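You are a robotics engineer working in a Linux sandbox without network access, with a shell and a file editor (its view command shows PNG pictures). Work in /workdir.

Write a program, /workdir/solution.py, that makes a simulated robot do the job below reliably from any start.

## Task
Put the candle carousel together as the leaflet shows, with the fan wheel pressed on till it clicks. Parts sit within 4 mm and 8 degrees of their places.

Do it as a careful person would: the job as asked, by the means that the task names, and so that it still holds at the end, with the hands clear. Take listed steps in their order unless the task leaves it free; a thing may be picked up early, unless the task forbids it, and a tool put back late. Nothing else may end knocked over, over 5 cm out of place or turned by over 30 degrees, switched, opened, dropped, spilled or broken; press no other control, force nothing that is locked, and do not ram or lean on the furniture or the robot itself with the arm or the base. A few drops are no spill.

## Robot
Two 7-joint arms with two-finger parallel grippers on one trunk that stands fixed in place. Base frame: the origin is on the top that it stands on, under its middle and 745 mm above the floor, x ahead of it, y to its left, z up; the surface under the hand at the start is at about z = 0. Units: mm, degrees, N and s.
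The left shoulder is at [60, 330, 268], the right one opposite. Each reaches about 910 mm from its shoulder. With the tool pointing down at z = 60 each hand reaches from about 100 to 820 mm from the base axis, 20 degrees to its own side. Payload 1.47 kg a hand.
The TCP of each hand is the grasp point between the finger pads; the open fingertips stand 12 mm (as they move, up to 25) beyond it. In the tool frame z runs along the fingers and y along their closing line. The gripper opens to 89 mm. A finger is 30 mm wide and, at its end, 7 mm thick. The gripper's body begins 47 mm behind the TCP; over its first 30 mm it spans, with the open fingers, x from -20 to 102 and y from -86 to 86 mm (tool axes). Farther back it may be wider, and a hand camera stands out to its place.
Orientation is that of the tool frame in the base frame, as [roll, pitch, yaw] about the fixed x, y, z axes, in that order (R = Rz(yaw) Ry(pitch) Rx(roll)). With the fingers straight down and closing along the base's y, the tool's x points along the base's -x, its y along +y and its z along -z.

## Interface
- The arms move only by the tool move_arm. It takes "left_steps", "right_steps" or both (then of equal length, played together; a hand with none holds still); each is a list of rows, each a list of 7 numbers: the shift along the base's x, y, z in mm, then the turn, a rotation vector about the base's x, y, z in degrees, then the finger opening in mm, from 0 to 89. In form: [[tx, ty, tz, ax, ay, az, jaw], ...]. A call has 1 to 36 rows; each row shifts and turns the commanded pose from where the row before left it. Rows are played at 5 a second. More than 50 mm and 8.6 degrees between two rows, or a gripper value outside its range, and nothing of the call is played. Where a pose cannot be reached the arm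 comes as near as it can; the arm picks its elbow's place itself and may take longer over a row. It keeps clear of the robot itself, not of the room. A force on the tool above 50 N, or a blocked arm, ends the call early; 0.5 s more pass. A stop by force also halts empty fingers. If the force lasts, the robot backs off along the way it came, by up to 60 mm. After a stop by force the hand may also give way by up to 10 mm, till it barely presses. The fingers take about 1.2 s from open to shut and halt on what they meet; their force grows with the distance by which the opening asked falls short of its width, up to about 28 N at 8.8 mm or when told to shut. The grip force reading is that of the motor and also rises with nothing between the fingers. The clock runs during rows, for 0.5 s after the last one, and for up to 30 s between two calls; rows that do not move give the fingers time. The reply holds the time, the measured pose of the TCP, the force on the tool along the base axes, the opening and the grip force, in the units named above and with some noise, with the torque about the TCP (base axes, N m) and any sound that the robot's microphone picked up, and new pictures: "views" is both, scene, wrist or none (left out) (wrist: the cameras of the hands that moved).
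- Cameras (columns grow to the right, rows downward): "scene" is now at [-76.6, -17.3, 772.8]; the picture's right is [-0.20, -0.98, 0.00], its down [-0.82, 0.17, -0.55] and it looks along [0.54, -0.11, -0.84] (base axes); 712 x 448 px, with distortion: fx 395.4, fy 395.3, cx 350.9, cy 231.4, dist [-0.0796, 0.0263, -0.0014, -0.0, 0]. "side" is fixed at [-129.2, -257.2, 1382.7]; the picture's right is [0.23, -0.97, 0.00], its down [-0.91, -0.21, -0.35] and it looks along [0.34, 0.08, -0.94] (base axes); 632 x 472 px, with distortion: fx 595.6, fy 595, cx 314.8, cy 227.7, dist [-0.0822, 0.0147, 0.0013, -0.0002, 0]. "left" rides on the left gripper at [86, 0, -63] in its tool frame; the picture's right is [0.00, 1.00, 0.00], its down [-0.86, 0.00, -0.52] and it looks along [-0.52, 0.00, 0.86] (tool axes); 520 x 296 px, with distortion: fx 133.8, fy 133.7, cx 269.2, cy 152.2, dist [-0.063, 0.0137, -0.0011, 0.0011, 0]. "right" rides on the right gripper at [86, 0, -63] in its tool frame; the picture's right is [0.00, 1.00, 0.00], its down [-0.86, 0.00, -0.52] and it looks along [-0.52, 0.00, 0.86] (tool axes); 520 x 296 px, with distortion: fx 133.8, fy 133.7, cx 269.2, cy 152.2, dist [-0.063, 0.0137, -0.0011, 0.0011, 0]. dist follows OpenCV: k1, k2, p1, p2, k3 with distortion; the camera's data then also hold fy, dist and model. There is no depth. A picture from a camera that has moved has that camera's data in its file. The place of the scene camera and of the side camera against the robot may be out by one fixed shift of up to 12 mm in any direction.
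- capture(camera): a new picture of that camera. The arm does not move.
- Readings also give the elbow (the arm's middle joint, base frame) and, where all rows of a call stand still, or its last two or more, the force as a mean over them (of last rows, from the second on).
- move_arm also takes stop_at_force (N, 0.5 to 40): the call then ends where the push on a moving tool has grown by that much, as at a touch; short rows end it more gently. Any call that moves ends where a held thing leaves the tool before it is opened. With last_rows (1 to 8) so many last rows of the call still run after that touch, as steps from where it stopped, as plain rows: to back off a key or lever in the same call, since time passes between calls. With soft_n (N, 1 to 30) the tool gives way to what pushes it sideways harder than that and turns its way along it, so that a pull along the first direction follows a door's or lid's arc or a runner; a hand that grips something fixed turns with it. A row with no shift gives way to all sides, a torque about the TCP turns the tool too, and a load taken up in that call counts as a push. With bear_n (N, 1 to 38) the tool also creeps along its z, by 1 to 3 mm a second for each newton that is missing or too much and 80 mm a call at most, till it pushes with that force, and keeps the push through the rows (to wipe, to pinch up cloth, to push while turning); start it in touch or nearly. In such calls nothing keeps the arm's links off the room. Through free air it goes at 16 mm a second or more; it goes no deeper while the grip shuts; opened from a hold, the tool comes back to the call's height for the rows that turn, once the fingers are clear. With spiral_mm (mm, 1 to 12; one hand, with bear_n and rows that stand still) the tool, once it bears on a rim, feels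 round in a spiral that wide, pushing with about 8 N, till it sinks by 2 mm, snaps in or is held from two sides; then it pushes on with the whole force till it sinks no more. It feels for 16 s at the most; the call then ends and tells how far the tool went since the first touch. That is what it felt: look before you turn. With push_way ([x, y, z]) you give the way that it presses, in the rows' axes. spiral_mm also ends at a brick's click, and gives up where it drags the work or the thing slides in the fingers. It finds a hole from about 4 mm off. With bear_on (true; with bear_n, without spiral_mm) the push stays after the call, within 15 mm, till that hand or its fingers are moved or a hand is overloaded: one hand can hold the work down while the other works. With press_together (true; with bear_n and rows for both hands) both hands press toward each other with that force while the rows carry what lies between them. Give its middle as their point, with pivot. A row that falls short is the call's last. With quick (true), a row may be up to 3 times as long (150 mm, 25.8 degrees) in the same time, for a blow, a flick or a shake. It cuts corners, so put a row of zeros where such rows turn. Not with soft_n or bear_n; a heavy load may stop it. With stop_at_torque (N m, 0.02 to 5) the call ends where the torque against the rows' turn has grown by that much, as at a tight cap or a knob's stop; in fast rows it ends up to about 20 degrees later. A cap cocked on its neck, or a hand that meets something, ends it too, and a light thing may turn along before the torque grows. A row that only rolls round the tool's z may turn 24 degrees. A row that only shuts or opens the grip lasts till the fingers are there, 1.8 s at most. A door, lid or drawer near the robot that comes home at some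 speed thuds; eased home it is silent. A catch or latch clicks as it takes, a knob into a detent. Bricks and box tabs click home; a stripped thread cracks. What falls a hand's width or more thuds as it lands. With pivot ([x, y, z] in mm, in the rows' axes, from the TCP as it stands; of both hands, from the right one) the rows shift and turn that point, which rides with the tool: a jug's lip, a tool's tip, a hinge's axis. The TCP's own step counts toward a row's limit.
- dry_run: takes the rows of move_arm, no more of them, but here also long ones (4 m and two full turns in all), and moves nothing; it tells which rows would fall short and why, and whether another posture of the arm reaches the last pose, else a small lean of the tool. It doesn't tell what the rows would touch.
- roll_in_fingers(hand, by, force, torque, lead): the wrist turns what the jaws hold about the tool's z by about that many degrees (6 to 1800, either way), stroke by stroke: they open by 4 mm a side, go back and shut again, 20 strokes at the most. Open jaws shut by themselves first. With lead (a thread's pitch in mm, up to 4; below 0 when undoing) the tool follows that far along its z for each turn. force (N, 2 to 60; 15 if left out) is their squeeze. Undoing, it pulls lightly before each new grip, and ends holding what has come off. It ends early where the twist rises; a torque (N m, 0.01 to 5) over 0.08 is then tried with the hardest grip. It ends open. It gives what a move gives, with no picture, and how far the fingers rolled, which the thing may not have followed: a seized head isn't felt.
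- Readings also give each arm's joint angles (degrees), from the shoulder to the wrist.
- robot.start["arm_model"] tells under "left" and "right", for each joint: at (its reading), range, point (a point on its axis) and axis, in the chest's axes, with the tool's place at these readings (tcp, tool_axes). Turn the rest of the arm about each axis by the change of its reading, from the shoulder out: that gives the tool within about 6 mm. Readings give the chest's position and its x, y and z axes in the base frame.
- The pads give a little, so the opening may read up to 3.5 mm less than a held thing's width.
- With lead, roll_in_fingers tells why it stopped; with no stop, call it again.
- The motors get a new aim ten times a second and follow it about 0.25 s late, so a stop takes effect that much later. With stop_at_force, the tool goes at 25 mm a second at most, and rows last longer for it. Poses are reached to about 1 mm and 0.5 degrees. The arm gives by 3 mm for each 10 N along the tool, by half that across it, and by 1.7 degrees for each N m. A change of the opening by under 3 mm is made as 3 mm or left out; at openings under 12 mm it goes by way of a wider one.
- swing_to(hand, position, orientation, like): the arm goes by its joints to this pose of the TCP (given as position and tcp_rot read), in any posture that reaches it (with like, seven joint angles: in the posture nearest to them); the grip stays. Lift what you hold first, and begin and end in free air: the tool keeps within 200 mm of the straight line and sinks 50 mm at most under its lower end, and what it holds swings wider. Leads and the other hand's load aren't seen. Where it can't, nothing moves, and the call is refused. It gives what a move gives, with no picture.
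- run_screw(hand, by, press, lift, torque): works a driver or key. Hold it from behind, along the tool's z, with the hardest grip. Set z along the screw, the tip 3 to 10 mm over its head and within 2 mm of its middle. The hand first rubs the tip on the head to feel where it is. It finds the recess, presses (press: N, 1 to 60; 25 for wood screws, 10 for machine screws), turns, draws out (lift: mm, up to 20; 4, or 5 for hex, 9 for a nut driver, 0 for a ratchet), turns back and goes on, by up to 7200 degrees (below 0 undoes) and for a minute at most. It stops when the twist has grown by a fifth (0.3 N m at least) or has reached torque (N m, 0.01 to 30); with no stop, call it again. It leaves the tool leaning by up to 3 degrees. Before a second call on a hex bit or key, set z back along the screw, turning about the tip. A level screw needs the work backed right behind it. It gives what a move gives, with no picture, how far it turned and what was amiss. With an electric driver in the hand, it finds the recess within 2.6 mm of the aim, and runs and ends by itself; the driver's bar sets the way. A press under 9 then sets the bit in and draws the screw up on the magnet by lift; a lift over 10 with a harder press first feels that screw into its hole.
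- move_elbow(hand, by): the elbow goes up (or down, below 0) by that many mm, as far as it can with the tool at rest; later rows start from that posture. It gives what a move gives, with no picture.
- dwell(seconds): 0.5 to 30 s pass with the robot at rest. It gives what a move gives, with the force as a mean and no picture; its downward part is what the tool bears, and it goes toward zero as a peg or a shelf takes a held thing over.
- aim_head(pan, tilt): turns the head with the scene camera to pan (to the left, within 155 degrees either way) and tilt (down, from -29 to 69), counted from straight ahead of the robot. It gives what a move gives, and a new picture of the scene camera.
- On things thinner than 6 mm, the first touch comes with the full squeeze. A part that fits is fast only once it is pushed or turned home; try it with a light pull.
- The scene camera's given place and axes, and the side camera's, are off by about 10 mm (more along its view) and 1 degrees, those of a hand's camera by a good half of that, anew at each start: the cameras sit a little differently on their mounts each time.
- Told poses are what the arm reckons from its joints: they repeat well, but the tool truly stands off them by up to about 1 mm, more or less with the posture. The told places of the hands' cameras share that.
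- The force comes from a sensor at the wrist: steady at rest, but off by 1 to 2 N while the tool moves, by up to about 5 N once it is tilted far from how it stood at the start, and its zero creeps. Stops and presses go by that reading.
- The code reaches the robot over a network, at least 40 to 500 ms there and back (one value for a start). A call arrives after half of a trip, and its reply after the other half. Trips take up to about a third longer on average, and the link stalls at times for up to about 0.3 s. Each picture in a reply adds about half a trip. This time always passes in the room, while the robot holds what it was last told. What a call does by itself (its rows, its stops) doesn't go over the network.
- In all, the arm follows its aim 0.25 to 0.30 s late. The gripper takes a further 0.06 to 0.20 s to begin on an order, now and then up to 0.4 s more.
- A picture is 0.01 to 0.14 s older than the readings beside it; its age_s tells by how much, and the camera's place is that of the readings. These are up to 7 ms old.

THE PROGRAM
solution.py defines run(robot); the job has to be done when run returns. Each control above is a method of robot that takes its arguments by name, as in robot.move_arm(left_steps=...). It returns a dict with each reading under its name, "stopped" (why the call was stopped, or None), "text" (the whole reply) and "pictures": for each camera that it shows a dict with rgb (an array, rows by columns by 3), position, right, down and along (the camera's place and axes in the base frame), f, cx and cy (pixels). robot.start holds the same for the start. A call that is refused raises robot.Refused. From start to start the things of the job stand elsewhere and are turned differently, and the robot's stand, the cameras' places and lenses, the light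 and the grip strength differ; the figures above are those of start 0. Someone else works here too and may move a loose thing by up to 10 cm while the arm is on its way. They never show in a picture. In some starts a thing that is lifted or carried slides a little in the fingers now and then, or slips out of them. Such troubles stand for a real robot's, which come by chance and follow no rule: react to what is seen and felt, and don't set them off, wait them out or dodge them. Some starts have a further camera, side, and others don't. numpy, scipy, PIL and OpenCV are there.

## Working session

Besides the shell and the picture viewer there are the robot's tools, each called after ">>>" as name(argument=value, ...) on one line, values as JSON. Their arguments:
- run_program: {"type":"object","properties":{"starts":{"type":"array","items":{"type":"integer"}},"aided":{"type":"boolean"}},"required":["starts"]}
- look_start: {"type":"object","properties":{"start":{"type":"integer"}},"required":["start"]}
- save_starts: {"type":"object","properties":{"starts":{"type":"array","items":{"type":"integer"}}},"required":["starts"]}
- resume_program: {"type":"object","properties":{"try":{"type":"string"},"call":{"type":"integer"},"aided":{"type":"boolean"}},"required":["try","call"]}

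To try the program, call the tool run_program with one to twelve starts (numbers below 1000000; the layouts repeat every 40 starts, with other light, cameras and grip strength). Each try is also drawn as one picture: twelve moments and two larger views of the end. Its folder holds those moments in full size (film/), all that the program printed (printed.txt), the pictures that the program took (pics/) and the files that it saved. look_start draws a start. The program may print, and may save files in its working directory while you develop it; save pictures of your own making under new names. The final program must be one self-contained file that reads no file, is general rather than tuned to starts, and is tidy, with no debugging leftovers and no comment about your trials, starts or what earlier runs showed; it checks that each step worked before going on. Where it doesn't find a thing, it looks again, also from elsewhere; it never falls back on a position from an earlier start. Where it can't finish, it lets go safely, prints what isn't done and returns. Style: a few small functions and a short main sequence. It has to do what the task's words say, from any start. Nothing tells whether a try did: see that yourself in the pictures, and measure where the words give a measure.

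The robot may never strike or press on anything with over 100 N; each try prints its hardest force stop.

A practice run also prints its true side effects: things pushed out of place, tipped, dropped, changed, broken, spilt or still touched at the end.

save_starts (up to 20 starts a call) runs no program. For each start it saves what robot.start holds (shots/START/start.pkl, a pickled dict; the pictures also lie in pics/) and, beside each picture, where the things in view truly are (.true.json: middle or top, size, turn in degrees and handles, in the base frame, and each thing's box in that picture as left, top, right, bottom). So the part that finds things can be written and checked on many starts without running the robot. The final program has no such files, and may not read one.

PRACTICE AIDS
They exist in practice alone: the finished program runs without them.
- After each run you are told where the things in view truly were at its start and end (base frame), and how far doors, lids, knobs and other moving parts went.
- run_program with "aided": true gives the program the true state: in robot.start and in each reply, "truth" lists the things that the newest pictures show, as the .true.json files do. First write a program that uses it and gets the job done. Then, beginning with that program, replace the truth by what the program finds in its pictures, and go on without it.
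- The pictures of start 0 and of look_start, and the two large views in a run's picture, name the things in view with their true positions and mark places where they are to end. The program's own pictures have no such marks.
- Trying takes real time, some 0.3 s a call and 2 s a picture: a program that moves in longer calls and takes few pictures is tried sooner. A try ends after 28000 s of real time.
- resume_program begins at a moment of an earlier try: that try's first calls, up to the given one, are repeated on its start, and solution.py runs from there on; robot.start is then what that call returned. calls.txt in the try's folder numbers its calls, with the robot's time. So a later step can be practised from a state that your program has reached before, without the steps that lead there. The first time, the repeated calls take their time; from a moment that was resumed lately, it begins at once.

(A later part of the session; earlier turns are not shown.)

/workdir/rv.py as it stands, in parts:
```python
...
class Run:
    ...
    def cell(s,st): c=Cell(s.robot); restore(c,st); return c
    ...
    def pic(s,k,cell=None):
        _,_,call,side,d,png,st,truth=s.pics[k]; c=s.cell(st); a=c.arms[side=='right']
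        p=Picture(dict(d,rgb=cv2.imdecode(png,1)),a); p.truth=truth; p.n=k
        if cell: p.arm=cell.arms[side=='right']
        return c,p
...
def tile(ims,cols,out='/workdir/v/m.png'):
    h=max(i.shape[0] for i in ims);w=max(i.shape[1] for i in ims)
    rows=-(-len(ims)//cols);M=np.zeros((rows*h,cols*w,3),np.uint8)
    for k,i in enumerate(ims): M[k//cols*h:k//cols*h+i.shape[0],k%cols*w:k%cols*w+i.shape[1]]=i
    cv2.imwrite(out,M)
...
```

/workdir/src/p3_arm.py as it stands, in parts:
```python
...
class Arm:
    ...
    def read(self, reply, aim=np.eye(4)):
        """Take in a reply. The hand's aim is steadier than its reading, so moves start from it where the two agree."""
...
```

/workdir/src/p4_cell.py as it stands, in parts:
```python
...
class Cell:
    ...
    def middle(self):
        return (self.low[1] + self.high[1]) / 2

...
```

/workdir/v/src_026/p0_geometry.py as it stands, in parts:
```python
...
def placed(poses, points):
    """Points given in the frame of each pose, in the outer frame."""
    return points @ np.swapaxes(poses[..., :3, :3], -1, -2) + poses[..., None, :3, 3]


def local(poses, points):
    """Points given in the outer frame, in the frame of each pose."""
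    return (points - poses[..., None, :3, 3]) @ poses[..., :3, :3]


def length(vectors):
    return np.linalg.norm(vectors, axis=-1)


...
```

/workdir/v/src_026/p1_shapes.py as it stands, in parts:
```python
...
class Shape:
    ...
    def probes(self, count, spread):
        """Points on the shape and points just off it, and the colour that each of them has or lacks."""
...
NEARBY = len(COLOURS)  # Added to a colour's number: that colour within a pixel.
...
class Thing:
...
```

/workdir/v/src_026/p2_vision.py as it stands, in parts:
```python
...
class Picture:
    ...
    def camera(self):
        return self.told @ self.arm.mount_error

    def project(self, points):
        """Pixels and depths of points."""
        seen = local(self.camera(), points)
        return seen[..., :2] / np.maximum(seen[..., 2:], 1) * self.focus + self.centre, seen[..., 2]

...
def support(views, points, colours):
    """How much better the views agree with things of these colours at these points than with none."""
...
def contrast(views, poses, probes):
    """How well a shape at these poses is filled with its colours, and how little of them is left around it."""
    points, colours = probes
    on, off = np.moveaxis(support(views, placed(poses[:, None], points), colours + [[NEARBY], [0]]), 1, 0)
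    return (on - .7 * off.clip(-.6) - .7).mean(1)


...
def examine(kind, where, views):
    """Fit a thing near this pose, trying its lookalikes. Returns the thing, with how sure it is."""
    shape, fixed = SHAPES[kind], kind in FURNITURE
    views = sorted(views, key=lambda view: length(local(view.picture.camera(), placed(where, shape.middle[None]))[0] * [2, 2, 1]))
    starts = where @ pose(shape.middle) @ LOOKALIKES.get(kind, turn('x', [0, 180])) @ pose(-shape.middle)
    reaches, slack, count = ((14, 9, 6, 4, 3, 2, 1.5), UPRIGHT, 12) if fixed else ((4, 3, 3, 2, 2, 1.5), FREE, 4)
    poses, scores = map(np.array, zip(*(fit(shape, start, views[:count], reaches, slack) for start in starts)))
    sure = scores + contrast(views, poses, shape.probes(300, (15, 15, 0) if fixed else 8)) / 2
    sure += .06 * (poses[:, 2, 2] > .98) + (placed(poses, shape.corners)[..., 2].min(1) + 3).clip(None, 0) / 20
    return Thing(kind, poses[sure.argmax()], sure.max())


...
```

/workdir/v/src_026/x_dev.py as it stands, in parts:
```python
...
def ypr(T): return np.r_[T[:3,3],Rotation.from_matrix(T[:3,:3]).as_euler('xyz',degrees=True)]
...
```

```bash
cd /workdir && cat src/p7_work.py src/x_dev.py
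```

```text
# ---------------------------------------------------------------- handling

def take(cell, arm, part, choice):
    """Shut the fingers on a part, after a last look at it."""
    grip, tool, planned = choice.grip, choice.frame @ choice.grip.tool, part.pose
    travel(cell, arm, backed(tool, grip.standoff), choice.joints)
    arm.set_jaw(grip.width + TAKING)
    pictures, slack = [arm.picture()], (4, 4, .3, .3, .3, 3)
    if arm.other.held:
        pictures, slack = pictures + [arm.other.picture()], (4, 4, 4, 6, 6, 6)
        measure_held(cell, arm.other, pictures)
    where, score = fit(part.shape, part.pose, cell.views(pictures, part), (5, 4, 3, 2, 2, 1.5), slack)
    if score < .2 or length(step_between(planned, where) * [1, 1, 1, .6, .6, .6]) > 10:
        raise Trouble(f'the {part.kind} is not where it was')
    tool = where @ inverse(planned) @ tool
    arm.approach(backed(tool, grip.standoff - 22))
    arm.glide(tool, pace=3, stop_at_force=5)
    if apart(arm.tool, tool) < 3.5:
        arm.set_jaw(0)
    if arm.jaw or not -5 < arm.width - grip.width < 5:
        width = arm.width
        arm.set_jaw(grip.width + TAKING)
        arm.glide(backed(tool, grip.standoff), pace=10)
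        raise Trouble(f'the fingers missed the {part.kind}: they stood at {width:.0f} mm')
    arm.grip = grip._replace(width=max(arm.width, grip.width - 1.5))
    arm.hold(part, tool @ inverse(grip.tool))


def let_go(arm):
    """Open the fingers and draw them off the part."""
    arm.held = None
    arm.set_jaw(arm.grip.width + LEAVING + 1)
    arm.glide(backed(arm.aim, arm.grip.standoff), pace=10)


def way_into_the_open(part, room):
    """Shifts along the table that take a part away from the things around it, the best first."""
    shifts = np.concatenate([ring(distance, 0, range(0, 360, 15))[:, :3, 3] for distance in (40, 80, 120, 160)])
    points = CHANCE.choice(part.points(), 150) + 3 * UP
    paths = points + np.linspace(0, shifts, 17)[:, :, None]
    gaps = room.gap(paths[..., None, :])
    gains = gaps[-1].mean(1) - gaps[0].mean(1) - 150 * (gaps < 2.5).mean(2).max(0) - length(shifts) / 20
    return shifts[np.argsort(-gains)[:min(6, (gains > -8).sum())]]


def drag(cell, part):
    """Draw a part that lies hemmed in into the open, with the shut fingertips resting on it."""
    arm = cell.nearer_arm(part.middle())
    room, points, spot = cell.room(arm, part), part.points(), part.pose @ PINCHES[part.kind][0][0]
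    if angle(part.pose[:3, 2], UP) < 20 or room.gap(points) > 20:
        return
    height = points[length(points[:, :2] - spot[:2, 3]) < 12, 2].max()
    tools = pose((*spot[:2, 3], height + tip_reach(0))) @ pointing_down(range(0, 360, 15))
    joints, strain = arm.reach(tools)
    park(cell, arm.other)
    for shift in way_into_the_open(part, room):
        gaps = np.min([room.hand_gap(shifted(tools, part_way), 0) for part_way in np.linspace(0, shift, 9)], 0)
        free = (gaps > 1) & np.isfinite(arm.follow(shifted(tools, shift), joints, 10)[1])
        best = visit(cell, arm, raised(tools, 25), joints, np.where(free, strain / 20 - gaps.clip(0, 8), np.inf))
        if best is not None:
            arm.set_jaw(0)
            if arm.glide(raised(tools[best], -6), pace=1.5, stop_at_force=2):
                arm.glide(shifted(arm.aim, shift), pace=5, bear_n=4)
                part.pose = shifted(part.pose, (arm.tool - tools[best])[:3, 3] * (1, 1, 0))
            arm.glide(raised(arm.aim, 40), pace=10)
            return


def pick_up(cell, part, step):
    try:
        choice, arm = plan_pick(cell, part, step)
        park(cell, arm.other)
        take(cell, arm, part, choice)
    except Trouble:
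        drag(cell, part)
        raise
    if arm.glide(raised(arm.aim, LIFT), pace=4, stop_at_force=12):
        let_go(arm)
        raise Trouble(f'the {part.kind} is stuck')


def random_frames(arm, tilts, low, high, count=3000):
    """Poses of a held part with the tool in a box, tilted toward the other arm's side."""
    bearing, tilt, yaw = CHANCE.uniform((-130, tilts[0], 0), (-50, tilts[1], 360), (count, 3)).T
    tools = pose(CHANCE.uniform(low, high, (count, 3))) @ turn('z', arm.sign * bearing) @ turn('y', -tilt) @ pointing_down(yaw)
    return tools @ inverse(arm.grip.tool)


def meetings(cell, giver, choice):
    """Places for the hands to meet, off the carousel: the giver's poses and postures, their costs, and the taker's choices."""
    taker, part = giver.other, giver.held
    frames = random_frames(giver, (10, 95), (170, cell.middle() - 330, 170), (480, cell.middle() + 330, 340))
    turns = choice.frame[CHANCE.choice(len(choice.frame), len(frames))]
    gives, takes = frames @ giver.grip.tool, frames @ turns @ choice.grip.tool
    near = (1 - length(frames[:, :2, 3] - cell.part('base').pose[:2, 3]) / 220).clip(0)
    shared = 2 * near + frames[:, 2, 3] / 200 + taker.sign * takes[:, 1, 2]
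    leans = (angle(gives[:, :3, 2], -UP) / 45) ** 2 + (angle(takes[:, :3, 2], -UP) / 45) ** 2
    best = np.argsort(shared + leans)[:250]
    best = best[np.argsort(shared[best] + leans[best] + (giver.reach(gives[best])[1] + taker.reach(takes[best])[1]) / 20)[:36]]
    giving, postures = Station(giver, cell.room(giver), frames[best], LEAVING, LIFT).rate(giver.grip)
    taking, joints = Station(taker, cell.room(taker), (frames @ turns)[best], TAKING, LIFT).rate(choice.grip)
    crowded = cell.room(giver).gap(placed(frames[best], part.shape.skin[::5])) < 30
    choices = [choice._replace(frame=frame, joints=posture) for frame, posture in zip((frames @ turns)[best], joints)]
    return gives[best], postures, shared[best] + giving + taking + 9 * crowded, choices


def hand_over(cell, giver, step):
    """Pass the part to the other hand, which takes it so that it can be seated. If it cannot, the part is laid down."""
    taker, part = giver.other, giver.held
    choice = Relay(cell, taker, step).best(giver.grip)
    if choice.grip is None:
        put_down(cell, giver)
        raise Trouble(f'the other hand cannot take the {part.kind}')
    park(cell, taker)
    tools, postures, costs, choices = meetings(cell, giver, choice)
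    meeting = visit(cell, giver, tools, postures, costs)
    if meeting is None:
        raise Trouble('there is no place for the hands to meet')
    take(cell, taker, part, choices[meeting])
    let_go(giver)
    park(cell, giver)


def put_down(cell, arm):
    """Lay the held part on its side on a free spot of the table, or lower it where it is if there is none."""
    shape, room = arm.held.shape, cell.room(arm)
    frames = random_frames(arm, (-45, 45), (130, cell.low[1] + 170, 0), (500, cell.high[1] - 170, 0))
    frames[:, 2, 3] += 2 - placed(frames, shape.corners[::3])[..., 2].min(1)
    middles = placed(frames, shape.middle[None])[:, 0]
    dislike = middles[:, 2] / 10 - 3 * abs(frames[:, 2, 1]) + (shape.radius + 60 - room.tree.query(middles)[0]).clip(0) / 10
    costs, joints = Station(arm, room, frames, LEAVING, LIFT, lambda tools: dislike).rate(arm.grip)
    attempt(park, cell, arm.other)
    visit(cell, arm, raised(frames @ arm.grip.tool, LIFT), joints, costs)
    arm.glide(raised(arm.aim, -lowest(arm, arm.aim) - 5), pace=2.5, stop_at_force=4)
    let_go(arm)


# ---------------------------------------------------------------- seating

def pecks(tool):
    """Offsets at which to feel for a hole, the likeliest first. The hand's camera is least sure along its own view."""
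    grid = np.array([(1.8 * (i + j % 2 / 2), 1.5 * j, 0) for i in range(-4, 5) for j in range(-2, 3)])
    across = tool[:3, 1]
    return placed(turn('z', np.degrees(np.arctan2(across[0], -across[1]))), grid[np.argsort(length(grid * (1, 1.7, 0)))])


def hover(cell, arm, step):
    """Bring the held part over a free seat and measure both. Returns the seat and the arms that see it, or None if the grip will not do."""
    for _ in range(4):
        choice = seat_station(cell, arm, step, arm.held).best(arm.grip)
        if choice.cost > 9:
            return None
        seated = choice.frame @ arm.grip.tool
        go(cell, arm, raised(seated, step.depth + HOVER), choice.joints)
        arms = watchers(cell, arm, raised(choice.frame, step.depth)[:3, 3], seated)
        seat = sight(cell, arms, step, choice.frame)
        if length(step_between(raised(seat, step.depth + HOVER), arm.held.pose)) < 8:
            return seat, arms
    raise Trouble(f'the {step.kind} does not come to rest over its seat')


def sight(cell, arms, step, seat):
    """Measure the first arm's part against its seat. Returns the seat."""
    pictures, parent = [arm.picture() for arm in arms], cell.part(step.parent)
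    seat = inverse(parent.pose) @ seat
    track(cell, step.parent, pictures)
    seat = parent.pose @ seat
    for picture in pictures:
        register(cell, picture, parent, raised(seat, step.depth)[:3, 3])
    measure_held(cell, arms[0], pictures)
    return seat


def lower(arm, seat, depth):
    """Lower the held part till it rests; once it is in, give way to the hole. Returns its height over the seat."""
    part = arm.held
    arm.glide(raised(arm.aim, seat[2, 3] - 3 - part.pose[2, 3]), pace=1, stop_at_force=3)
    height = part.pose[2, 3] - seat[2, 3]
    if height > depth + 1.5:  # It has met the rim early, so it sits lower in the fingers than was thought.
        arm.hold(part, raised(part.pose, depth - height))
    elif 1.5 < height < depth - 1:
        arm.play(np.zeros((12, 6)), bear_n=5, soft_n=1.5, push_way=[0, 0, -1])
    return part.pose[2, 3] - seat[2, 3]


def insert(cell, arms, step, seat):
    """Feel the held part into its seat, with a new look whenever some pecks have failed."""
    arm = arms[0]
    for count in (1, 7, 23):
        clearance = HOVER - 6
        for offset in pecks(arm.tool)[:count]:
            arm.approach(shifted(seat, offset + (step.depth + clearance) * UP) @ arm.grip.tool)
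            height, clearance = lower(arm, seat, step.depth), 4
            if height < min(step.depth / 2 - 1, 4):
                return
            arm.glide(raised(arm.aim, step.depth + clearance - height), pace=10)
        arm.glide(raised(seat, step.depth + HOVER) @ arm.grip.tool)
        seat = sight(cell, arms, step, seat)
    raise Trouble(f'the {step.kind} does not go in')


def is_seated(cell, part, step):
    """Count a part as built if it sits in one of its seats."""
    middle = pose(part.shape.middle)
    for seat in free_seats(cell, step):
        errors = step_between(seat @ symmetries(step.kind) @ middle, part.pose @ middle)
        if ((length(errors[:, :3]) < 3.5) & (length(errors[:, 3:5]) < 6) & (abs(errors[:, 5]) < 8)).any():
            cell.loose.remove(part)
            cell.built.append(Thing(part.kind, seat))
            return True
    return False


def confirm(cell, arms, step, part):
    """Look at a part that was just let go. If it is not clearly seated, it is the next to get a closer look."""
    pictures = [arm.picture() for arm in arms]
    track(cell, step.parent, pictures)
    cell.loose.remove(part)
    views = cell.views(pictures)
    seen = levelled(examine(part.kind, part.pose, views), views)
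    cell.loose.insert(0, seen)
    if not (len(arms) > 1 and seen.sure > .4 and is_seated(cell, seen, step)):
        cell.loose[0] = part


def mount(cell, step):
    """One go at putting a part into its place, from wherever the last go has left things."""
    if not cell.holder():
        part = locate(cell, step.kind)
        if is_seated(cell, part, step):
            return
        pick_up(cell, part, step)
    for _ in range(3):
        arm, part = cell.holder(), cell.holder().held
        if ready := hover(cell, arm, step):
            seat, arms = ready
            insert(cell, arms, step, seat)
            let_go(arm)
            return confirm(cell, arms, step, part)
        hand_over(cell, arm, step)
    raise Trouble(f'no hand can seat the {step.kind}')


def press_wheel(cell):
    """Press on the hub with shut fingers until the wheel clicks."""
    arm = cell.nearer_arm(cell.part('wheel').middle())
    on_hub = pointing_down(-90 * arm.sign) @ pose((0, 0, -tip_reach(0)))
    go(cell, arm, shifted(on_hub, cell.part('wheel').pose[:3, 3] + 40 * UP))
    arm.set_jaw(0)
    track(cell, 'wheel', [arm.picture()])
    hub = shifted(on_hub, cell.part('wheel').pose[:3, 3])
    arm.approach(raised(hub, 8))
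    arm.rest()
    zero, clicks = arm.force, arm.clicks
    arm.glide(raised(hub, -5), pace=1.5, stop_at_force=4)
    for _ in range(30):
        if arm.clicks > clicks or (arm.force - zero)[2] > 38:
            break
        drift = .6 * step_between(arm.tool, hub)[:2]
        arm.play([[*drift, -1.5, 0, 0, 0], np.zeros(6), np.zeros(6)])
    arm.glide(raised(hub, 15), pace=3)
    arm.glide(raised(hub, 50))
    if arm.clicks == clicks:
        raise Trouble('the wheel did not click')


# ---------------------------------------------------------------- the job

def assemble(cell, step):
    """Do one step of the leaflet. A part that keeps giving trouble is put down and taken anew."""
    troubles = 0
    for _ in range(2 * len(step.seats) + 16):
        if not free_seats(cell, step):
            return step.kind != 'wheel' or any(attempt(press_wheel, cell) for _ in range(3))
        worked = attempt(mount, cell, step)
        for arm in cell.arms:
            arm.setbacks = [] if worked else arm.setbacks + [arm.goal]
        troubles = troubles + 1 if cell.holder() else 0
        if troubles > 2:
            attempt(put_down, cell, cell.holder())
    return False


def run(robot):
    cell = Cell(robot)
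    steps = list(STEPS)
    if attempt(survey, cell):
        while steps and assemble(cell, steps[0]):
            steps.pop(0)
    if cell.holder():
        attempt(put_down, cell, cell.holder())
    for arm in cell.arms:
        attempt(park, cell, arm)
    print('Not done: ' + ', '.join(step.kind for step in steps) if steps else 'The carousel is complete.')


# ======== development only
import pickle, time, traceback, os
np.set_printoptions(suppress=True,precision=1,linewidth=200)
def ypr(T): return np.r_[T[:3,3],Rotation.from_matrix(T[:3,:3]).as_euler('xyz',degrees=True)]
class Dev: calls=0; pics=0; depth=0; log=None; data=None; t0=time.time(); cell=None; cpu={}
def note(*a):
    Dev.log.write('%4d %4.0f %s%s\n'%(Dev.calls,time.time()-Dev.t0,'  '*Dev.depth,' '.join(map(str,a)))); Dev.log.flush()
def dump(*rec): pickle.dump(rec,Dev.data); Dev.data.flush()
def snap(cell):
    T=lambda L:[(t.kind,t.pose.copy(),t.sure) for t in L]
    return dict(fixed=T(cell.fixed),built=T(cell.built),loose=T(cell.loose),table=cell.table,low=cell.low.copy(),high=cell.high.copy(),
      extra={k:v for k,v in vars(cell).items() if isinstance(v,(bool,int,float))},
      arms=[dict(mount_error=a.mount_error,table_colour=a.table_colour,jaw=a.jaw,tool=a.tool,joints=a.joints,width=a.width,clicks=a.clicks,grip=a.grip and tuple(a.grip),held=cell.loose.index(a.held) if a.held in cell.loose else None) for a in cell.arms])
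def restore(cell,s,live=False):
    for k in('fixed','built','loose'): setattr(cell,k,[Thing(*t) for t in s[k]])
    cell.table=s['table']; cell.set_walls(*s['high'][:2],s['low'][1]); vars(cell).update(s['extra'])
    for a,d in zip(cell.arms,s['arms']):
        vars(a).update({k:v for k,v in d.items() if not(live and k in('tool','joints','width'))}); a.grip=d['grip'] and Grip(*d['grip']); a.held=None if d['held'] is None else cell.loose[d['held']]
class Proxy:
    def __init__(s,r): s.r=r; s.start=r.start; s.Refused=r.Refused
    def __getattr__(s,n):
        def f(**k):
            try: rep=getattr(s.r,n)(**k)
            except s.r.Refused as e: Dev.calls+=1; note('REFUSED',n,e); raise
            Dev.calls+=1; Dev.last=rep
            if time.time()-Dev.t0>CAP: raise RuntimeError('out of time')
            if rep['stopped'] and not(k.get('stop_at_force') and 'left' not in rep['stopped'][5:]): note('stopped:',n,rep['stopped'][:150])
            for l in rep['text'].split('\n'):
                if 'heard' in l: note(l)
            return rep
        return f
def show(v):
    if isinstance(v,Thing): return '%s%s s%.2f'%(v.kind,ypr(v.pose),v.sure)
    if isinstance(v,Arm): return v.side[0].upper()
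    if isinstance(v,Step): return v.kind
    if isinstance(v,Choice): g=v.grip; return 'cost %.1f w%.0f tip%s z%s lean %.0f'%(v.cost,g.width,placed(g.tool,np.array([[0,0,tip_reach(g.width)]]))[0],g.tool[:3,2],angle((v.frame@g.tool)[:3,2],-UP))
    if isinstance(v,np.ndarray) and v.shape==(4,4): return str(ypr(v))
    if isinstance(v,(float,np.floating)): return '%.2f'%v
    if isinstance(v,(str,bool)): return str(v)
    if isinstance(v,(list,tuple)) and len(v)<30: return ' '.join(filter(None,map(show,v[-3:] if len(v)>5 and isinstance(v[0],Thing) and v[0].kind=='robot' else v)))
    return ''
def traced(name,state=False,quiet=False):
    g=globals(); f=g[name]
    def w(*a,**k):
        if state: dump('state',name,Dev.calls,Dev.pics,snap(Dev.cell))
        t=time.process_time(); args=show(a)
        if not quiet: note(name,args); Dev.depth+=1
        try: r=f(*a,**k)
        except Trouble as e: note('!!',name,e); raise
        finally: Dev.depth-=not quiet; Dev.cpu[name]=Dev.cpu.get(name,0)+time.process_time()-t
        if quiet==1 or (not quiet and show(r)): note(name+' '+args if quiet else '','->',show(r))
        return r
    g[name]=w
_pic=Arm.picture
def picture(a):
    p=_pic(a); d=dict(Dev.last['pictures'][a.side]); rgb=d.pop('rgb'); Dev.pics+=1; p.n=Dev.pics
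    dump('pic',Dev.pics,Dev.calls,a.side,d,cv2.imencode('.png',np.asarray(rgb,np.uint8))[1],snap(Dev.cell),Dev.last.get('truth')); note('picture',Dev.pics,show(a),ypr(a.tool),versus()); return p
def versus():
    a=Dev.cell.holder()
    if not a or not Dev.last.get('truth'): return ''
    mid=placed(a.held.pose,np.array([[-12*(a.held.kind=='crown'),0,0]])+a.held.shape.middle)[0]
    ts=sorted([t for t in Dev.last['truth'] if a.held.kind in t['name']],key=lambda t:length(t['centre']-mid))
    return 'TRUTH %s tilt %d/%.0f'%((ts[0]['centre']-mid)@a.tool[:3,:3],ts[0]['tilt'],angle(a.held.pose[:3,2],UP)) if ts and a.held.kind!='crown' and length(ts[0]['centre']-mid)<40 else ''
Arm.picture=picture
_fit=fit
def fit(shape,where,views,*a,**k):
    r=_fit(shape,where,views,*a,**k); import sys; who=sys._getframe(1).f_code.co_name
    if who in('take','register','calibrate'): note('fit',who,step_between(where@pose(shape.middle),r[0]@pose(shape.middle)),'%.2f'%r[1])
    return r
_hold=Arm.hold
def hold(a,part,where): s=step_between(part.pose@pose(part.shape.middle),where@pose(part.shape.middle)); _hold(a,part,where); note('hold',show(a),'w%.1f'%a.width,(s.reshape(2,3)@a.tool[:3,:3]).ravel(),versus())
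Arm.hold=hold
_read=Arm.read
def read(a,reply,aim=np.eye(4)):
    r=_read(a,reply,aim)
    if aim[2,3] and not reply['stopped'] and apart(aim,a.tool)>4: note('SHORT',show(a),step_between(aim,a.tool),a.joints,repr(reply['text'][:260]) if 'bear' not in reply['text'] else '')
    return r
Arm.read=read
_rb=Router.roundabout
def roundabout(s,e,n): t=time.process_time(); r=_rb(s,e,n); note('roundabout',show(s.arm),len(e),len(n),r and len(r[1]),'%.1fs'%(time.process_time()-t)); return r
Router.roundabout=roundabout
_mc=move_carousel
def move_carousel(cell,ref,m): note('carousel by',ref.kind,step_between(ref.pose,m)[[0,1,5]]); _mc(cell,ref,m)
_Cell=Cell
class Cell(_Cell):
    def __init__(s,r): super().__init__(r); Dev.cell=s
_run=run
RESUME=None; CAP=2400
def run(robot):
    Dev.log=open('trace.txt','w'); Dev.data=open('data.pkl','wb'); Dev.t0=time.time()
    for n in('mount','pick_up','hand_over','put_down','hover','press_wheel'): traced(n,True)
    for n in('survey','calibrate','locate','look_closer','take','insert','confirm','find_parts','drag'): traced(n)
    for n in('find_furniture','plan_pick','lower','measure_held','is_seated','find','levelled','watchers'): traced(n,quiet=1)
    for n in('travel','close_ups','track','examine'): traced(n,quiet=2)
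    if RESUME:
        f=open(RESUME[0],'rb')
        while not((r:=pickle.load(f))[0]=='state' and r[2]==RESUME[1]): pass
        globals()['survey']=lambda cell: restore(cell,r[4],True); Dev.calls=RESUME[1]
    try: _run(Proxy(robot))
    except Exception: note(traceback.format_exc()); print(traceback.format_exc()[-600:])
    note('cpu',{k:round(v) for k,v in Dev.cpu.items()}); print('calls',Dev.calls,'pics',Dev.pics,'real %.0f cpu %.0f'%(time.time()-Dev.t0,time.process_time()),'built',len(Dev.cell.built)-1)
```

```bash
cd /workdir && cat rv.py t_fin.py a10.py a9.py tv.sh tr.sh
```

```text
# offline view of a development run
from fake import *
_src=open('/workdir/src/x_dev.py').read(); exec(_src[_src.index('def snap'):_src.index('class Proxy')])
class Run:
    def __init__(s,name):
        s.name=name; s.n=int(name.split('start')[1]); s.pics={}; s.states=[]; f=open(f'/workdir/runs/{name}/data.pkl','rb')
        try:
            while 1:
                r=pickle.load(f)
                if r[0]=='pic': s.pics[r[1]]=r
                else: s.states.append(r)
        except (EOFError,pickle.UnpicklingError): pass
        s.robot=Fake(s.n%40)
    def cell(s,st): c=Cell(s.robot); restore(c,st); return c
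    def state(s,call,name=None): return s.cell([r for r in s.states if r[2]==call and name in(None,r[1])][0][4])
    def pic(s,k,cell=None):
        _,_,call,side,d,png,st,truth=s.pics[k]; c=s.cell(st); a=c.arms[side=='right']
        p=Picture(dict(d,rgb=cv2.imdecode(png,1)),a); p.truth=truth; p.n=k
        if cell: p.arm=cell.arms[side=='right']
        return c,p
def draw(c,p,things,size=400,pad=12,box=None,lines=True,gain=None,views=None):
    px=np.concatenate([p.project(placed(t.pose,t.shape.corners))[0] for t in things]) if box is None else np.array(box)
    lo=np.maximum(px.min(0)-pad,0).astype(int); hi=np.minimum(px.max(0)+pad,p.size).astype(int)
    if (hi-lo).min()<5: return np.zeros((10,10,3),np.uint8)
    sc=size/(hi-lo).max(); im=p.rgb[lo[1]:hi[1],lo[0]:hi[0],::-1].astype(float); gain=gain or 235/np.percentile(im,99.5)
    im=cv2.resize((255*(im*gain/255).clip(0,1)**.8).astype(np.uint8),None,fx=sc,fy=sc,interpolation=cv2.INTER_CUBIC)
    for t in things if lines else ():
        own=[x for x in c.things()+[a.held for a in c.arms if a.held] if x.kind==t.kind and apart(x.pose,t.pose)<15]
        o=c.views([p],t if t in own or not own else own[0])[0].outline(t.shape,t.pose)
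        if o is None: continue
        for uv in o[1]: cv2.circle(im,tuple(((uv-lo+.5)*sc-.5).round().astype(int).tolist()),0 if sc<4.5 else 1,(255,255,0),-1)
    im=im[::-1,::-1].copy(); cv2.putText(im,str(p.n),(3,14),0,.5,(255,255,255)); return im
def tile(ims,cols,out='/workdir/v/m.png'):
    h=max(i.shape[0] for i in ims);w=max(i.shape[1] for i in ims)
    rows=-(-len(ims)//cols);M=np.zeros((rows*h,cols*w,3),np.uint8)
    for k,i in enumerate(ims): M[k//cols*h:k//cols*h+i.shape[0],k%cols*w:k%cols*w+i.shape[1]]=i
    cv2.imwrite(out,M)
def plan_view(c,extra=(),scale=.55,arms=True):
    im=np.full((int(900*scale),int(1500*scale),3),255,np.uint8)
    def px(P): return np.c_[(750-P[:,1])*scale,(800-P[:,0])*scale].astype(int)
    def dots(P,col):
        q=px(P); ok=(q>=0).all(1)&(q[:,0]<im.shape[1])&(q[:,1]<im.shape[0]); im[q[ok,1],q[ok,0]]=col
    cv2.rectangle(im,tuple(px(c.high[None])[0].tolist()),tuple(px(c.low[None])[0].tolist()),(0,0,0))
    for t in c.fixed: dots(t.points(),(170,170,170))
    for t in c.built: dots(t.points(),(0,150,0))
    for t in c.loose: dots(t.points(),(0,0,255))
    for a in c.arms if arms else (): dots(a.body(a.joints),(255,100,0))
    for P in extra: dots(P,(255,0,255))
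    return im
from rv import *
import glob,re,sys
def job(name):
    r=Run(name); L=open(f'runs/{name}/trace.txt').read().split('\n')
    st=[s for s in r.states if s[1]=='mount'][0]; c=r.cell(st[4]); ks=[k for k,p in r.pics.items() if p[2]<=st[2]][:12]
    out=name[1:]
    P=[r.pic(k,c)[1] for k in ks]
    for p in P: p.told[:3,3]=placed(p.tool,EYE[None])[0]
    for kind in ('finial','bell'):
        seen=[s for s in r.states if s[1]=='pick_up' and [t for t in s[4]['loose'] if t[0]==kind] and s[4]['loose'][-1][0]==kind]
        true=Thing(*seen[0][4]['loose'][-1]) if seen else None
        old=[t for t in c.loose if t.kind==kind]
        known=c.fixed+c.built+[t for t in c.loose if t.kind!=kind and (t.kind not in TWINS or t.sure>.45)]
        V=[View(p,known,c.table) for p in P]
        offers=sorted([examine(kind,w,V) for w in search(kind,V,(20,c.low[1],0),(*c.high[:2],140))[:3]],key=lambda t:-t.sure)
        err=lambda t:length(t.middle()-true.middle()) if true else -1
        out+=' | %s old %s new %s'%(kind[:3],'%3.0f s%.2f'%(err(old[0]),old[0].sure) if old else '   --    ',' '.join('%3.0f s%5.2f'%(err(t),t.sure) for t in offers[:2]))
        if kind=='finial': out+=' %s t%.0f'%(offers[0].middle().round(),tilt(offers[0].pose))
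    return out
if __name__=='__main__':
    from multiprocessing import Pool
    names=sorted({d.split('start')[1]:d.split('/')[1] for d in sorted(glob.glob('runs/02[156]_start*'))}.values())
    for o in Pool(2).map(job,names): print(o)
from rv import *
FLIP=pose((0,0,16))@turn('x',180)@pose((0,0,-16))
ims=[]
for name,call in (('026_start5',655),('026_start10',1091),('026_start10',1022),('026_start10',1247)):
    r=Run(name); c=r.state(call,'pick_up'); part=c.loose[-1]; ks=[k for k,p in r.pics.items() if p[2]<=call][-2:]
    P=[r.pic(k,c)[1] for k in ks]; V=c.views(P,part); print(name,call,ypr(part.pose),part.sure)
    for w in (part.pose,part.pose@FLIP):
        w2,s=fit(part.shape,w,V); print('  ',ypr(w2),'%.2f'%s,'%.2f'%contrast(V,w2[None],part.shape.probes(300,8))[0],'low %.1f'%placed(w2,part.shape.corners)[:,2].min())
    for p in P: ims.append(draw(c,p,[part],size=380,pad=12))
tile(ims,4)
from rv import *
r=Run('026_start18'); c=r.state(748,'pick_up'); step=STEPS[8]
part=[t for t in c.loose if t.kind=='vane' and length(t.pose[:2,3]-(220,-424))<10][0]
print([ (t.kind,ypr(t.pose)) for t in c.loose], c.low,c.high)
cv2.imwrite('v/p.png',plan_view(c,arms=False))
arm=c.arms[1]; st=pick_station(c,arm,part)
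G=grips('vane'); print(len(G)); n=0
res=[]
for g in G:
    ro=st.rough(g)
    if np.isfinite(ro).any():
        k=ro.argmin(); T=(st.frames@g.tool)[k][None]; q,s=arm.reach(T)
        res.append((g.cost+ro.min(),gdesc(g),st.room.hand_gap(T,g.width+14)[0],s[0],st.room.link_gap(arm,q)[0],st.rate(g)[0].min()))
print(len(res))
for x in sorted(res)[:14]: print('%.1f %s gap %.1f strain %.0f link %.0f -> %.1f'%x)
print(sum(np.isfinite(x[-1]) for x in res))
g=G[0]; T=(st.frames@g.tool)[1][None]
for t in c.things(part): print(t.kind,ypr(t.pose),Room(t.points()).hand_gap(T,24))
ks=[k for k,p in r.pics.items() if 740<=p[2]<=756]; ims=[]
for k in ks: cc,p=r.pic(k); ims.append(draw(cc,p,[part],size=400,pad=40))
tile(ims,4)
#!/bin/bash
# very compact trace from a pattern on
./tr.sh $1 | sed -n "/$2/,\$p" | grep -vE "fit register|watchers [LR] [LR]|carousel by|!! (mount|locate|close_ups|take|hand_over|hover|sight) |picture" | sed -E 's/^ ([0-9]+) [0-9]+/\1/; s/measure_held/mh/; s/TRUTH/T/' | awk '/lower->/{printf "%s ",$NF; next} /mh [LR] ->/{printf "mh%s ",$NF; next} {print}' | cut -c1-125
#!/bin/bash
# compact trace
grep -vE "stopped: move_arm stopped in row [0-9]+ \((left|right) hand\): the force on the tool changed|  locate|pick_up|  take |look_closer|is_seated.*False|^ *[0-9]+ +[0-9]+ +-> |  hover|  insert|  confirm|picture [^T]*$" runs/$1/trace.txt | sed -E 's/ +/ /g; s/\[ /[/g; s/plan_pick [a-z]+\[[^]]*\] s[0-9.]+ [a-z]+/plan/; s/lower ([LR]) \[[^]]*\] [0-9.]*/lower/; s/(picture [0-9]+ [LR]) \[[^]]*\]/\1/; s/levelled .*->/seen/; s/find ([a-z ]*).*->/find \1->/; s/watchers ([LR]) [^-]*(-[0-9][^-]*)*->/watchers/; s/is_seated .*-> True/SEATED/; s/ -0\./ 0./g' | cut -c1-150
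```

View /workdir/start0/pics/000_scene.png

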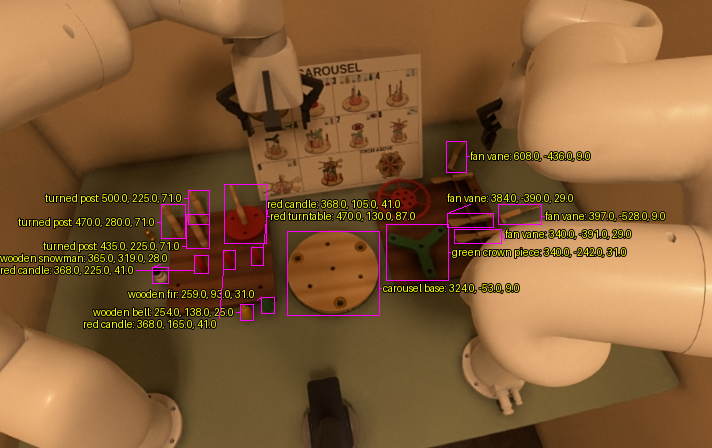

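```bash
cd /workdir && export OMP_NUM_THREADS=1 && python - <<'E'
import re
s=open('src/p2_vision.py').read()
s=s.replace('''    """How well a shape at these poses is filled with its colours, and how little of them is left around it."""
    points, colours = probes
    on, off = np.moveaxis(support(views, placed(poses[:, None], points), colours + [[NEARBY], [0]]), 1, 0)
    return (on - .7 * off.clip(-.6) - .7).mean(1)
''','''    """How well a shape at these poses is filled with its colours, with little of them around it and none of it under the table."""
    points, colours = placed(poses[:, None], probes[0]), probes[1]
    on, off = np.moveaxis(support(views, points, colours + [[NEARBY], [0]]), 1, 0)
    return (on - .7 * off.clip(-.6) - .7).mean(1) + (points[:, 0, :, 2].min(1) + 3).clip(None, 0) / 10
''')
s=s.replace('''    sure += .06 * (poses[:, 2, 2] > .98) + (placed(poses, shape.corners)[..., 2].min(1) + 3).clip(None, 0) / 20
''','''    sure += .06 * (poses[:, 2, 2] > .98)
''')
open('src/p2_vision.py','w').write(s)
E
./build.sh; head -30 fake.py; time python t_fin.py
```

```text
1799 solution.py
# offline planning helpers
import pickle,time,sys,os
exec(''.join(open('/workdir/src/'+f).read() for f in sorted(os.listdir('/workdir/src')) if f[0]=='p'))
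np.set_printoptions(suppress=True,precision=1,linewidth=170)
def ypr(T): return np.r_[T[:3,3],Rotation.from_matrix(T[:3,:3]).as_euler('xyz',degrees=True)]
def tilt(T): return np.degrees(np.arccos(np.clip(T[2,2],-1,1)))
class Fake:
    class Refused(Exception): pass
    def __init__(s,n): s.start=pickle.load(open(f'/workdir/shots/{n}/start.pkl','rb'))
def fake_cell(n):
    things,table=pickle.load(open(f'/workdir/v/th{n}.pkl','rb')); c=Cell(Fake(n)); things=[Thing(t.kind,t.pose,t.sure) for t in things]
    c.table=table; c.set_walls(*table.max(0)[:2],table[:,1].min())
    c.fixed=[t for t in things if t.kind in('robot','rack','tray','leaflet','stand')]; c.built=[t for t in things if t.kind=='base']; c.loose=[t for t in things if t.kind in KIT]
    return c
def gdesc(g):
    z=g.tool[:3,2]; tip=placed(g.tool,np.array([[0,0,tip_reach(g.width)]]))[0]
    return 'c%.1f w%.0f tip%s z%s x%s'%(g.cost,g.width,tip.round().astype(int),z.round(1),g.tool[:3,0].round(1))
class Kin(Fake):
    """teleporting robot"""
    def __init__(s,n):
        super().__init__(n); s.st=dict(s.start); s.arms={k:Arm(s,k) for k in('left','right')}; s.calls=0; s.arms['left'].wall=2000; s.arms['right'].wall=-2000
    def put(s,side,q,w=None):
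        a=s.arms[side]; T=a.chain(q[None])[0][0]; s.calls+=1
        s.st.update({side+'_position':T[:3,3],side+'_tcp_rot':Rotation.from_matrix(T[:3,:3]).as_euler('xyz',degrees=True),side+'_joint angles':q,'stopped':None})
        if w is not None: s.st[side+'_gripper_width']=w
        a.read(s.st); return dict(s.st)
    def move_arm(s,**k):
        side='left' if 'left_steps' in k else 'right'; a=s.arms[side]; T=a.tool; q=a.joints
        for r in k[side+'_steps']: T=nudged(T,np.array(r[:6])); q=a.follow(T[None],q[None],4)[0][0]
        return s.put(side,q,r[6])
21_start2 | fin old   6 s0.40 new   7 s 0.51 502 s-0.03 [418. 367.  19.] t28 | bel old   1 s0.65 new   2 s 0.65 350 s-0.01
21_start3 | fin old   1 s0.85 new   1 s 0.86 199 s 0.27 [502.  33.  24.] t2 | bel old   2 s0.71 new   3 s 0.69 309 s 0.04
25_start11 | fin old   1 s0.89 new   3 s 0.87 428 s 0.25 [153. -24.  23.] t6 | bel old   1 s0.76 new   2 s 0.78 361 s 0.04
25_start4 | fin old   1 s0.79 new   2 s 0.81 355 s 0.34 [584. 215.  23.] t3 | bel old   1 s0.69 new   2 s 0.75 171 s 0.40
25_start6 | fin old   3 s0.72 new   7 s 0.67 155 s 0.20 [495.  51.  21.] t11 | bel old   1 s0.70 new   2 s 0.70 405 s 0.04
25_start7 | fin old   1 s0.81 new   3 s 0.78 330 s 0.26 [167.  74.  25.] t3 | bel old   2 s0.51 new   2 s 0.66 337 s 0.07
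25_start8 | fin old   1 s0.71 new   2 s 0.91 129 s 0.27 [460. 303.  25.] t8 | bel old   1 s0.77 new   3 s 0.73 484 s-0.00
26_start10 | fin old  -1 s0.97 new  -1 s 0.97  -1 s 0.29 [262.  63.  24.] t3 | bel old   1 s0.73 new   1 s 0.76 483 s 0.45
26_start12 | fin old   1 s0.67 new   2 s 0.65 464 s 0.28 [230. 291.  22.] t163 | bel old   5 s0.52 new   3 s 0.63 277 s 0.47
26_start13 | fin old   2 s0.83 new   2 s 0.86 225 s 0.36 [250. 140.  26.] t5 | bel old   2 s0.73 new   2 s 0.76 336 s 0.53
26_start14 | fin old  -1 s0.54 new  -1 s 0.51  -1 s 0.21 [380. 329.   8.] t82 | bel old   1 s0.71 new  17 s 0.36 313 s 0.34
26_start15 | fin old  -1 s0.53 new  -1 s 0.64  -1 s 0.24 [373. 337.  27.] t7 | bel old   1 s0.54 new   1 s 0.63 294 s 0.03
26_start16 | fin old   1 s0.81 new   1 s 0.85  94 s 0.25 [560. 213.  25.] t5 | bel old   2 s0.68 new   1 s 0.72 482 s 0.33
26_start17 | fin old  -1 s0.25 new  -1 s 0.34  -1 s 0.20 [424. 329.  11.] t126 | bel old   2 s0.72 new   2 s 0.67 172 s 0.18
26_start18 | fin old  -1 s0.57 new  -1 s 0.55  -1 s 0.23 [366. 350.  13.] t60 | bel old    --     new   2 s 0.29 332 s-0.02
26_start5 | fin old   1 s0.88 new   1 s 0.89 343 s 0.28 [278. 293.  24.] t3 | bel old   2 s0.67 new   2 s 0.73 320 s 0.34
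26_start9 | fin old   1 s0.80 new   2 s 0.79 219 s 0.36 [273. 337.  25.] t9 | bel old   1 s0.75 new   1 s 0.70 266 s 0.40
real	0m28.382s
user	0m52.940s
sys	0m1.010s
```

```bash
cd /workdir && export OMP_NUM_THREADS=1 && cat > a13.py <<'E'
from rv import *
PAL=np.array([(0,0,0),(90,130,90),(255,255,255),(120,180,230),(30,60,120),(0,0,255),(0,160,0),(0,230,255)])
ims=[]
for name,kind,at in (('026_start17','finial',(430,332,10)),('026_start18','bell',None),('026_start14','bell',None),('021_start2','finial',None),('026_start18','finial',(366,350,13))):
    r=Run(name); st=[s for s in r.states if s[1]=='mount'][0]; c=r.cell(st[4]); ks=[k for k,p in r.pics.items() if p[2]<=st[2]][:12]
    if at is None:
        t=Thing(*[s for s in r.states if s[1]=='pick_up' and s[4]['loose'][-1][0]==kind][0][4]['loose'][-1]); at=t.middle(); print(name,kind,ypr(t.pose),t.sure)
    P=[r.pic(k,c)[1] for k in ks]; P=sorted(P,key=lambda p:length(local(p.camera(),np.array([at]))[0]*[2,2,1]))[:3]
    for p in P:
        u,v=p.project(np.array([at],float))[0][0].round().astype(int); sl=np.s_[max(v-18,0):v+18,max(u-18,0):u+18]
        im=p.rgb[sl][...,::-1].astype(float); im=(im*235/np.percentile(im,99.8)).clip(0,255).astype(np.uint8)
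        cl=(np.einsum('kyx,kc->yxc',p.shares[(slice(0,8),)+sl]/255.,PAL)).clip(0,255).astype(np.uint8)
        ims+=[cv2.resize(x,None,fx=5.5,fy=5.5,interpolation=cv2.INTER_NEAREST) for x in (im,cl)]
tile(ims,6)
E
python a13.py
```

```text
026_start18 bell [ 359.   328.2   15.4 -106.4   26.2  -22.9] 0.621742340294152
026_start14 bell [ 257.   166.4   13.6 -102.3   40.4   88.1] 0.6957871518192479
021_start2 finial [417.5 367.2   1.    0.   -0.  -21.3] 0.8681725299043124
```

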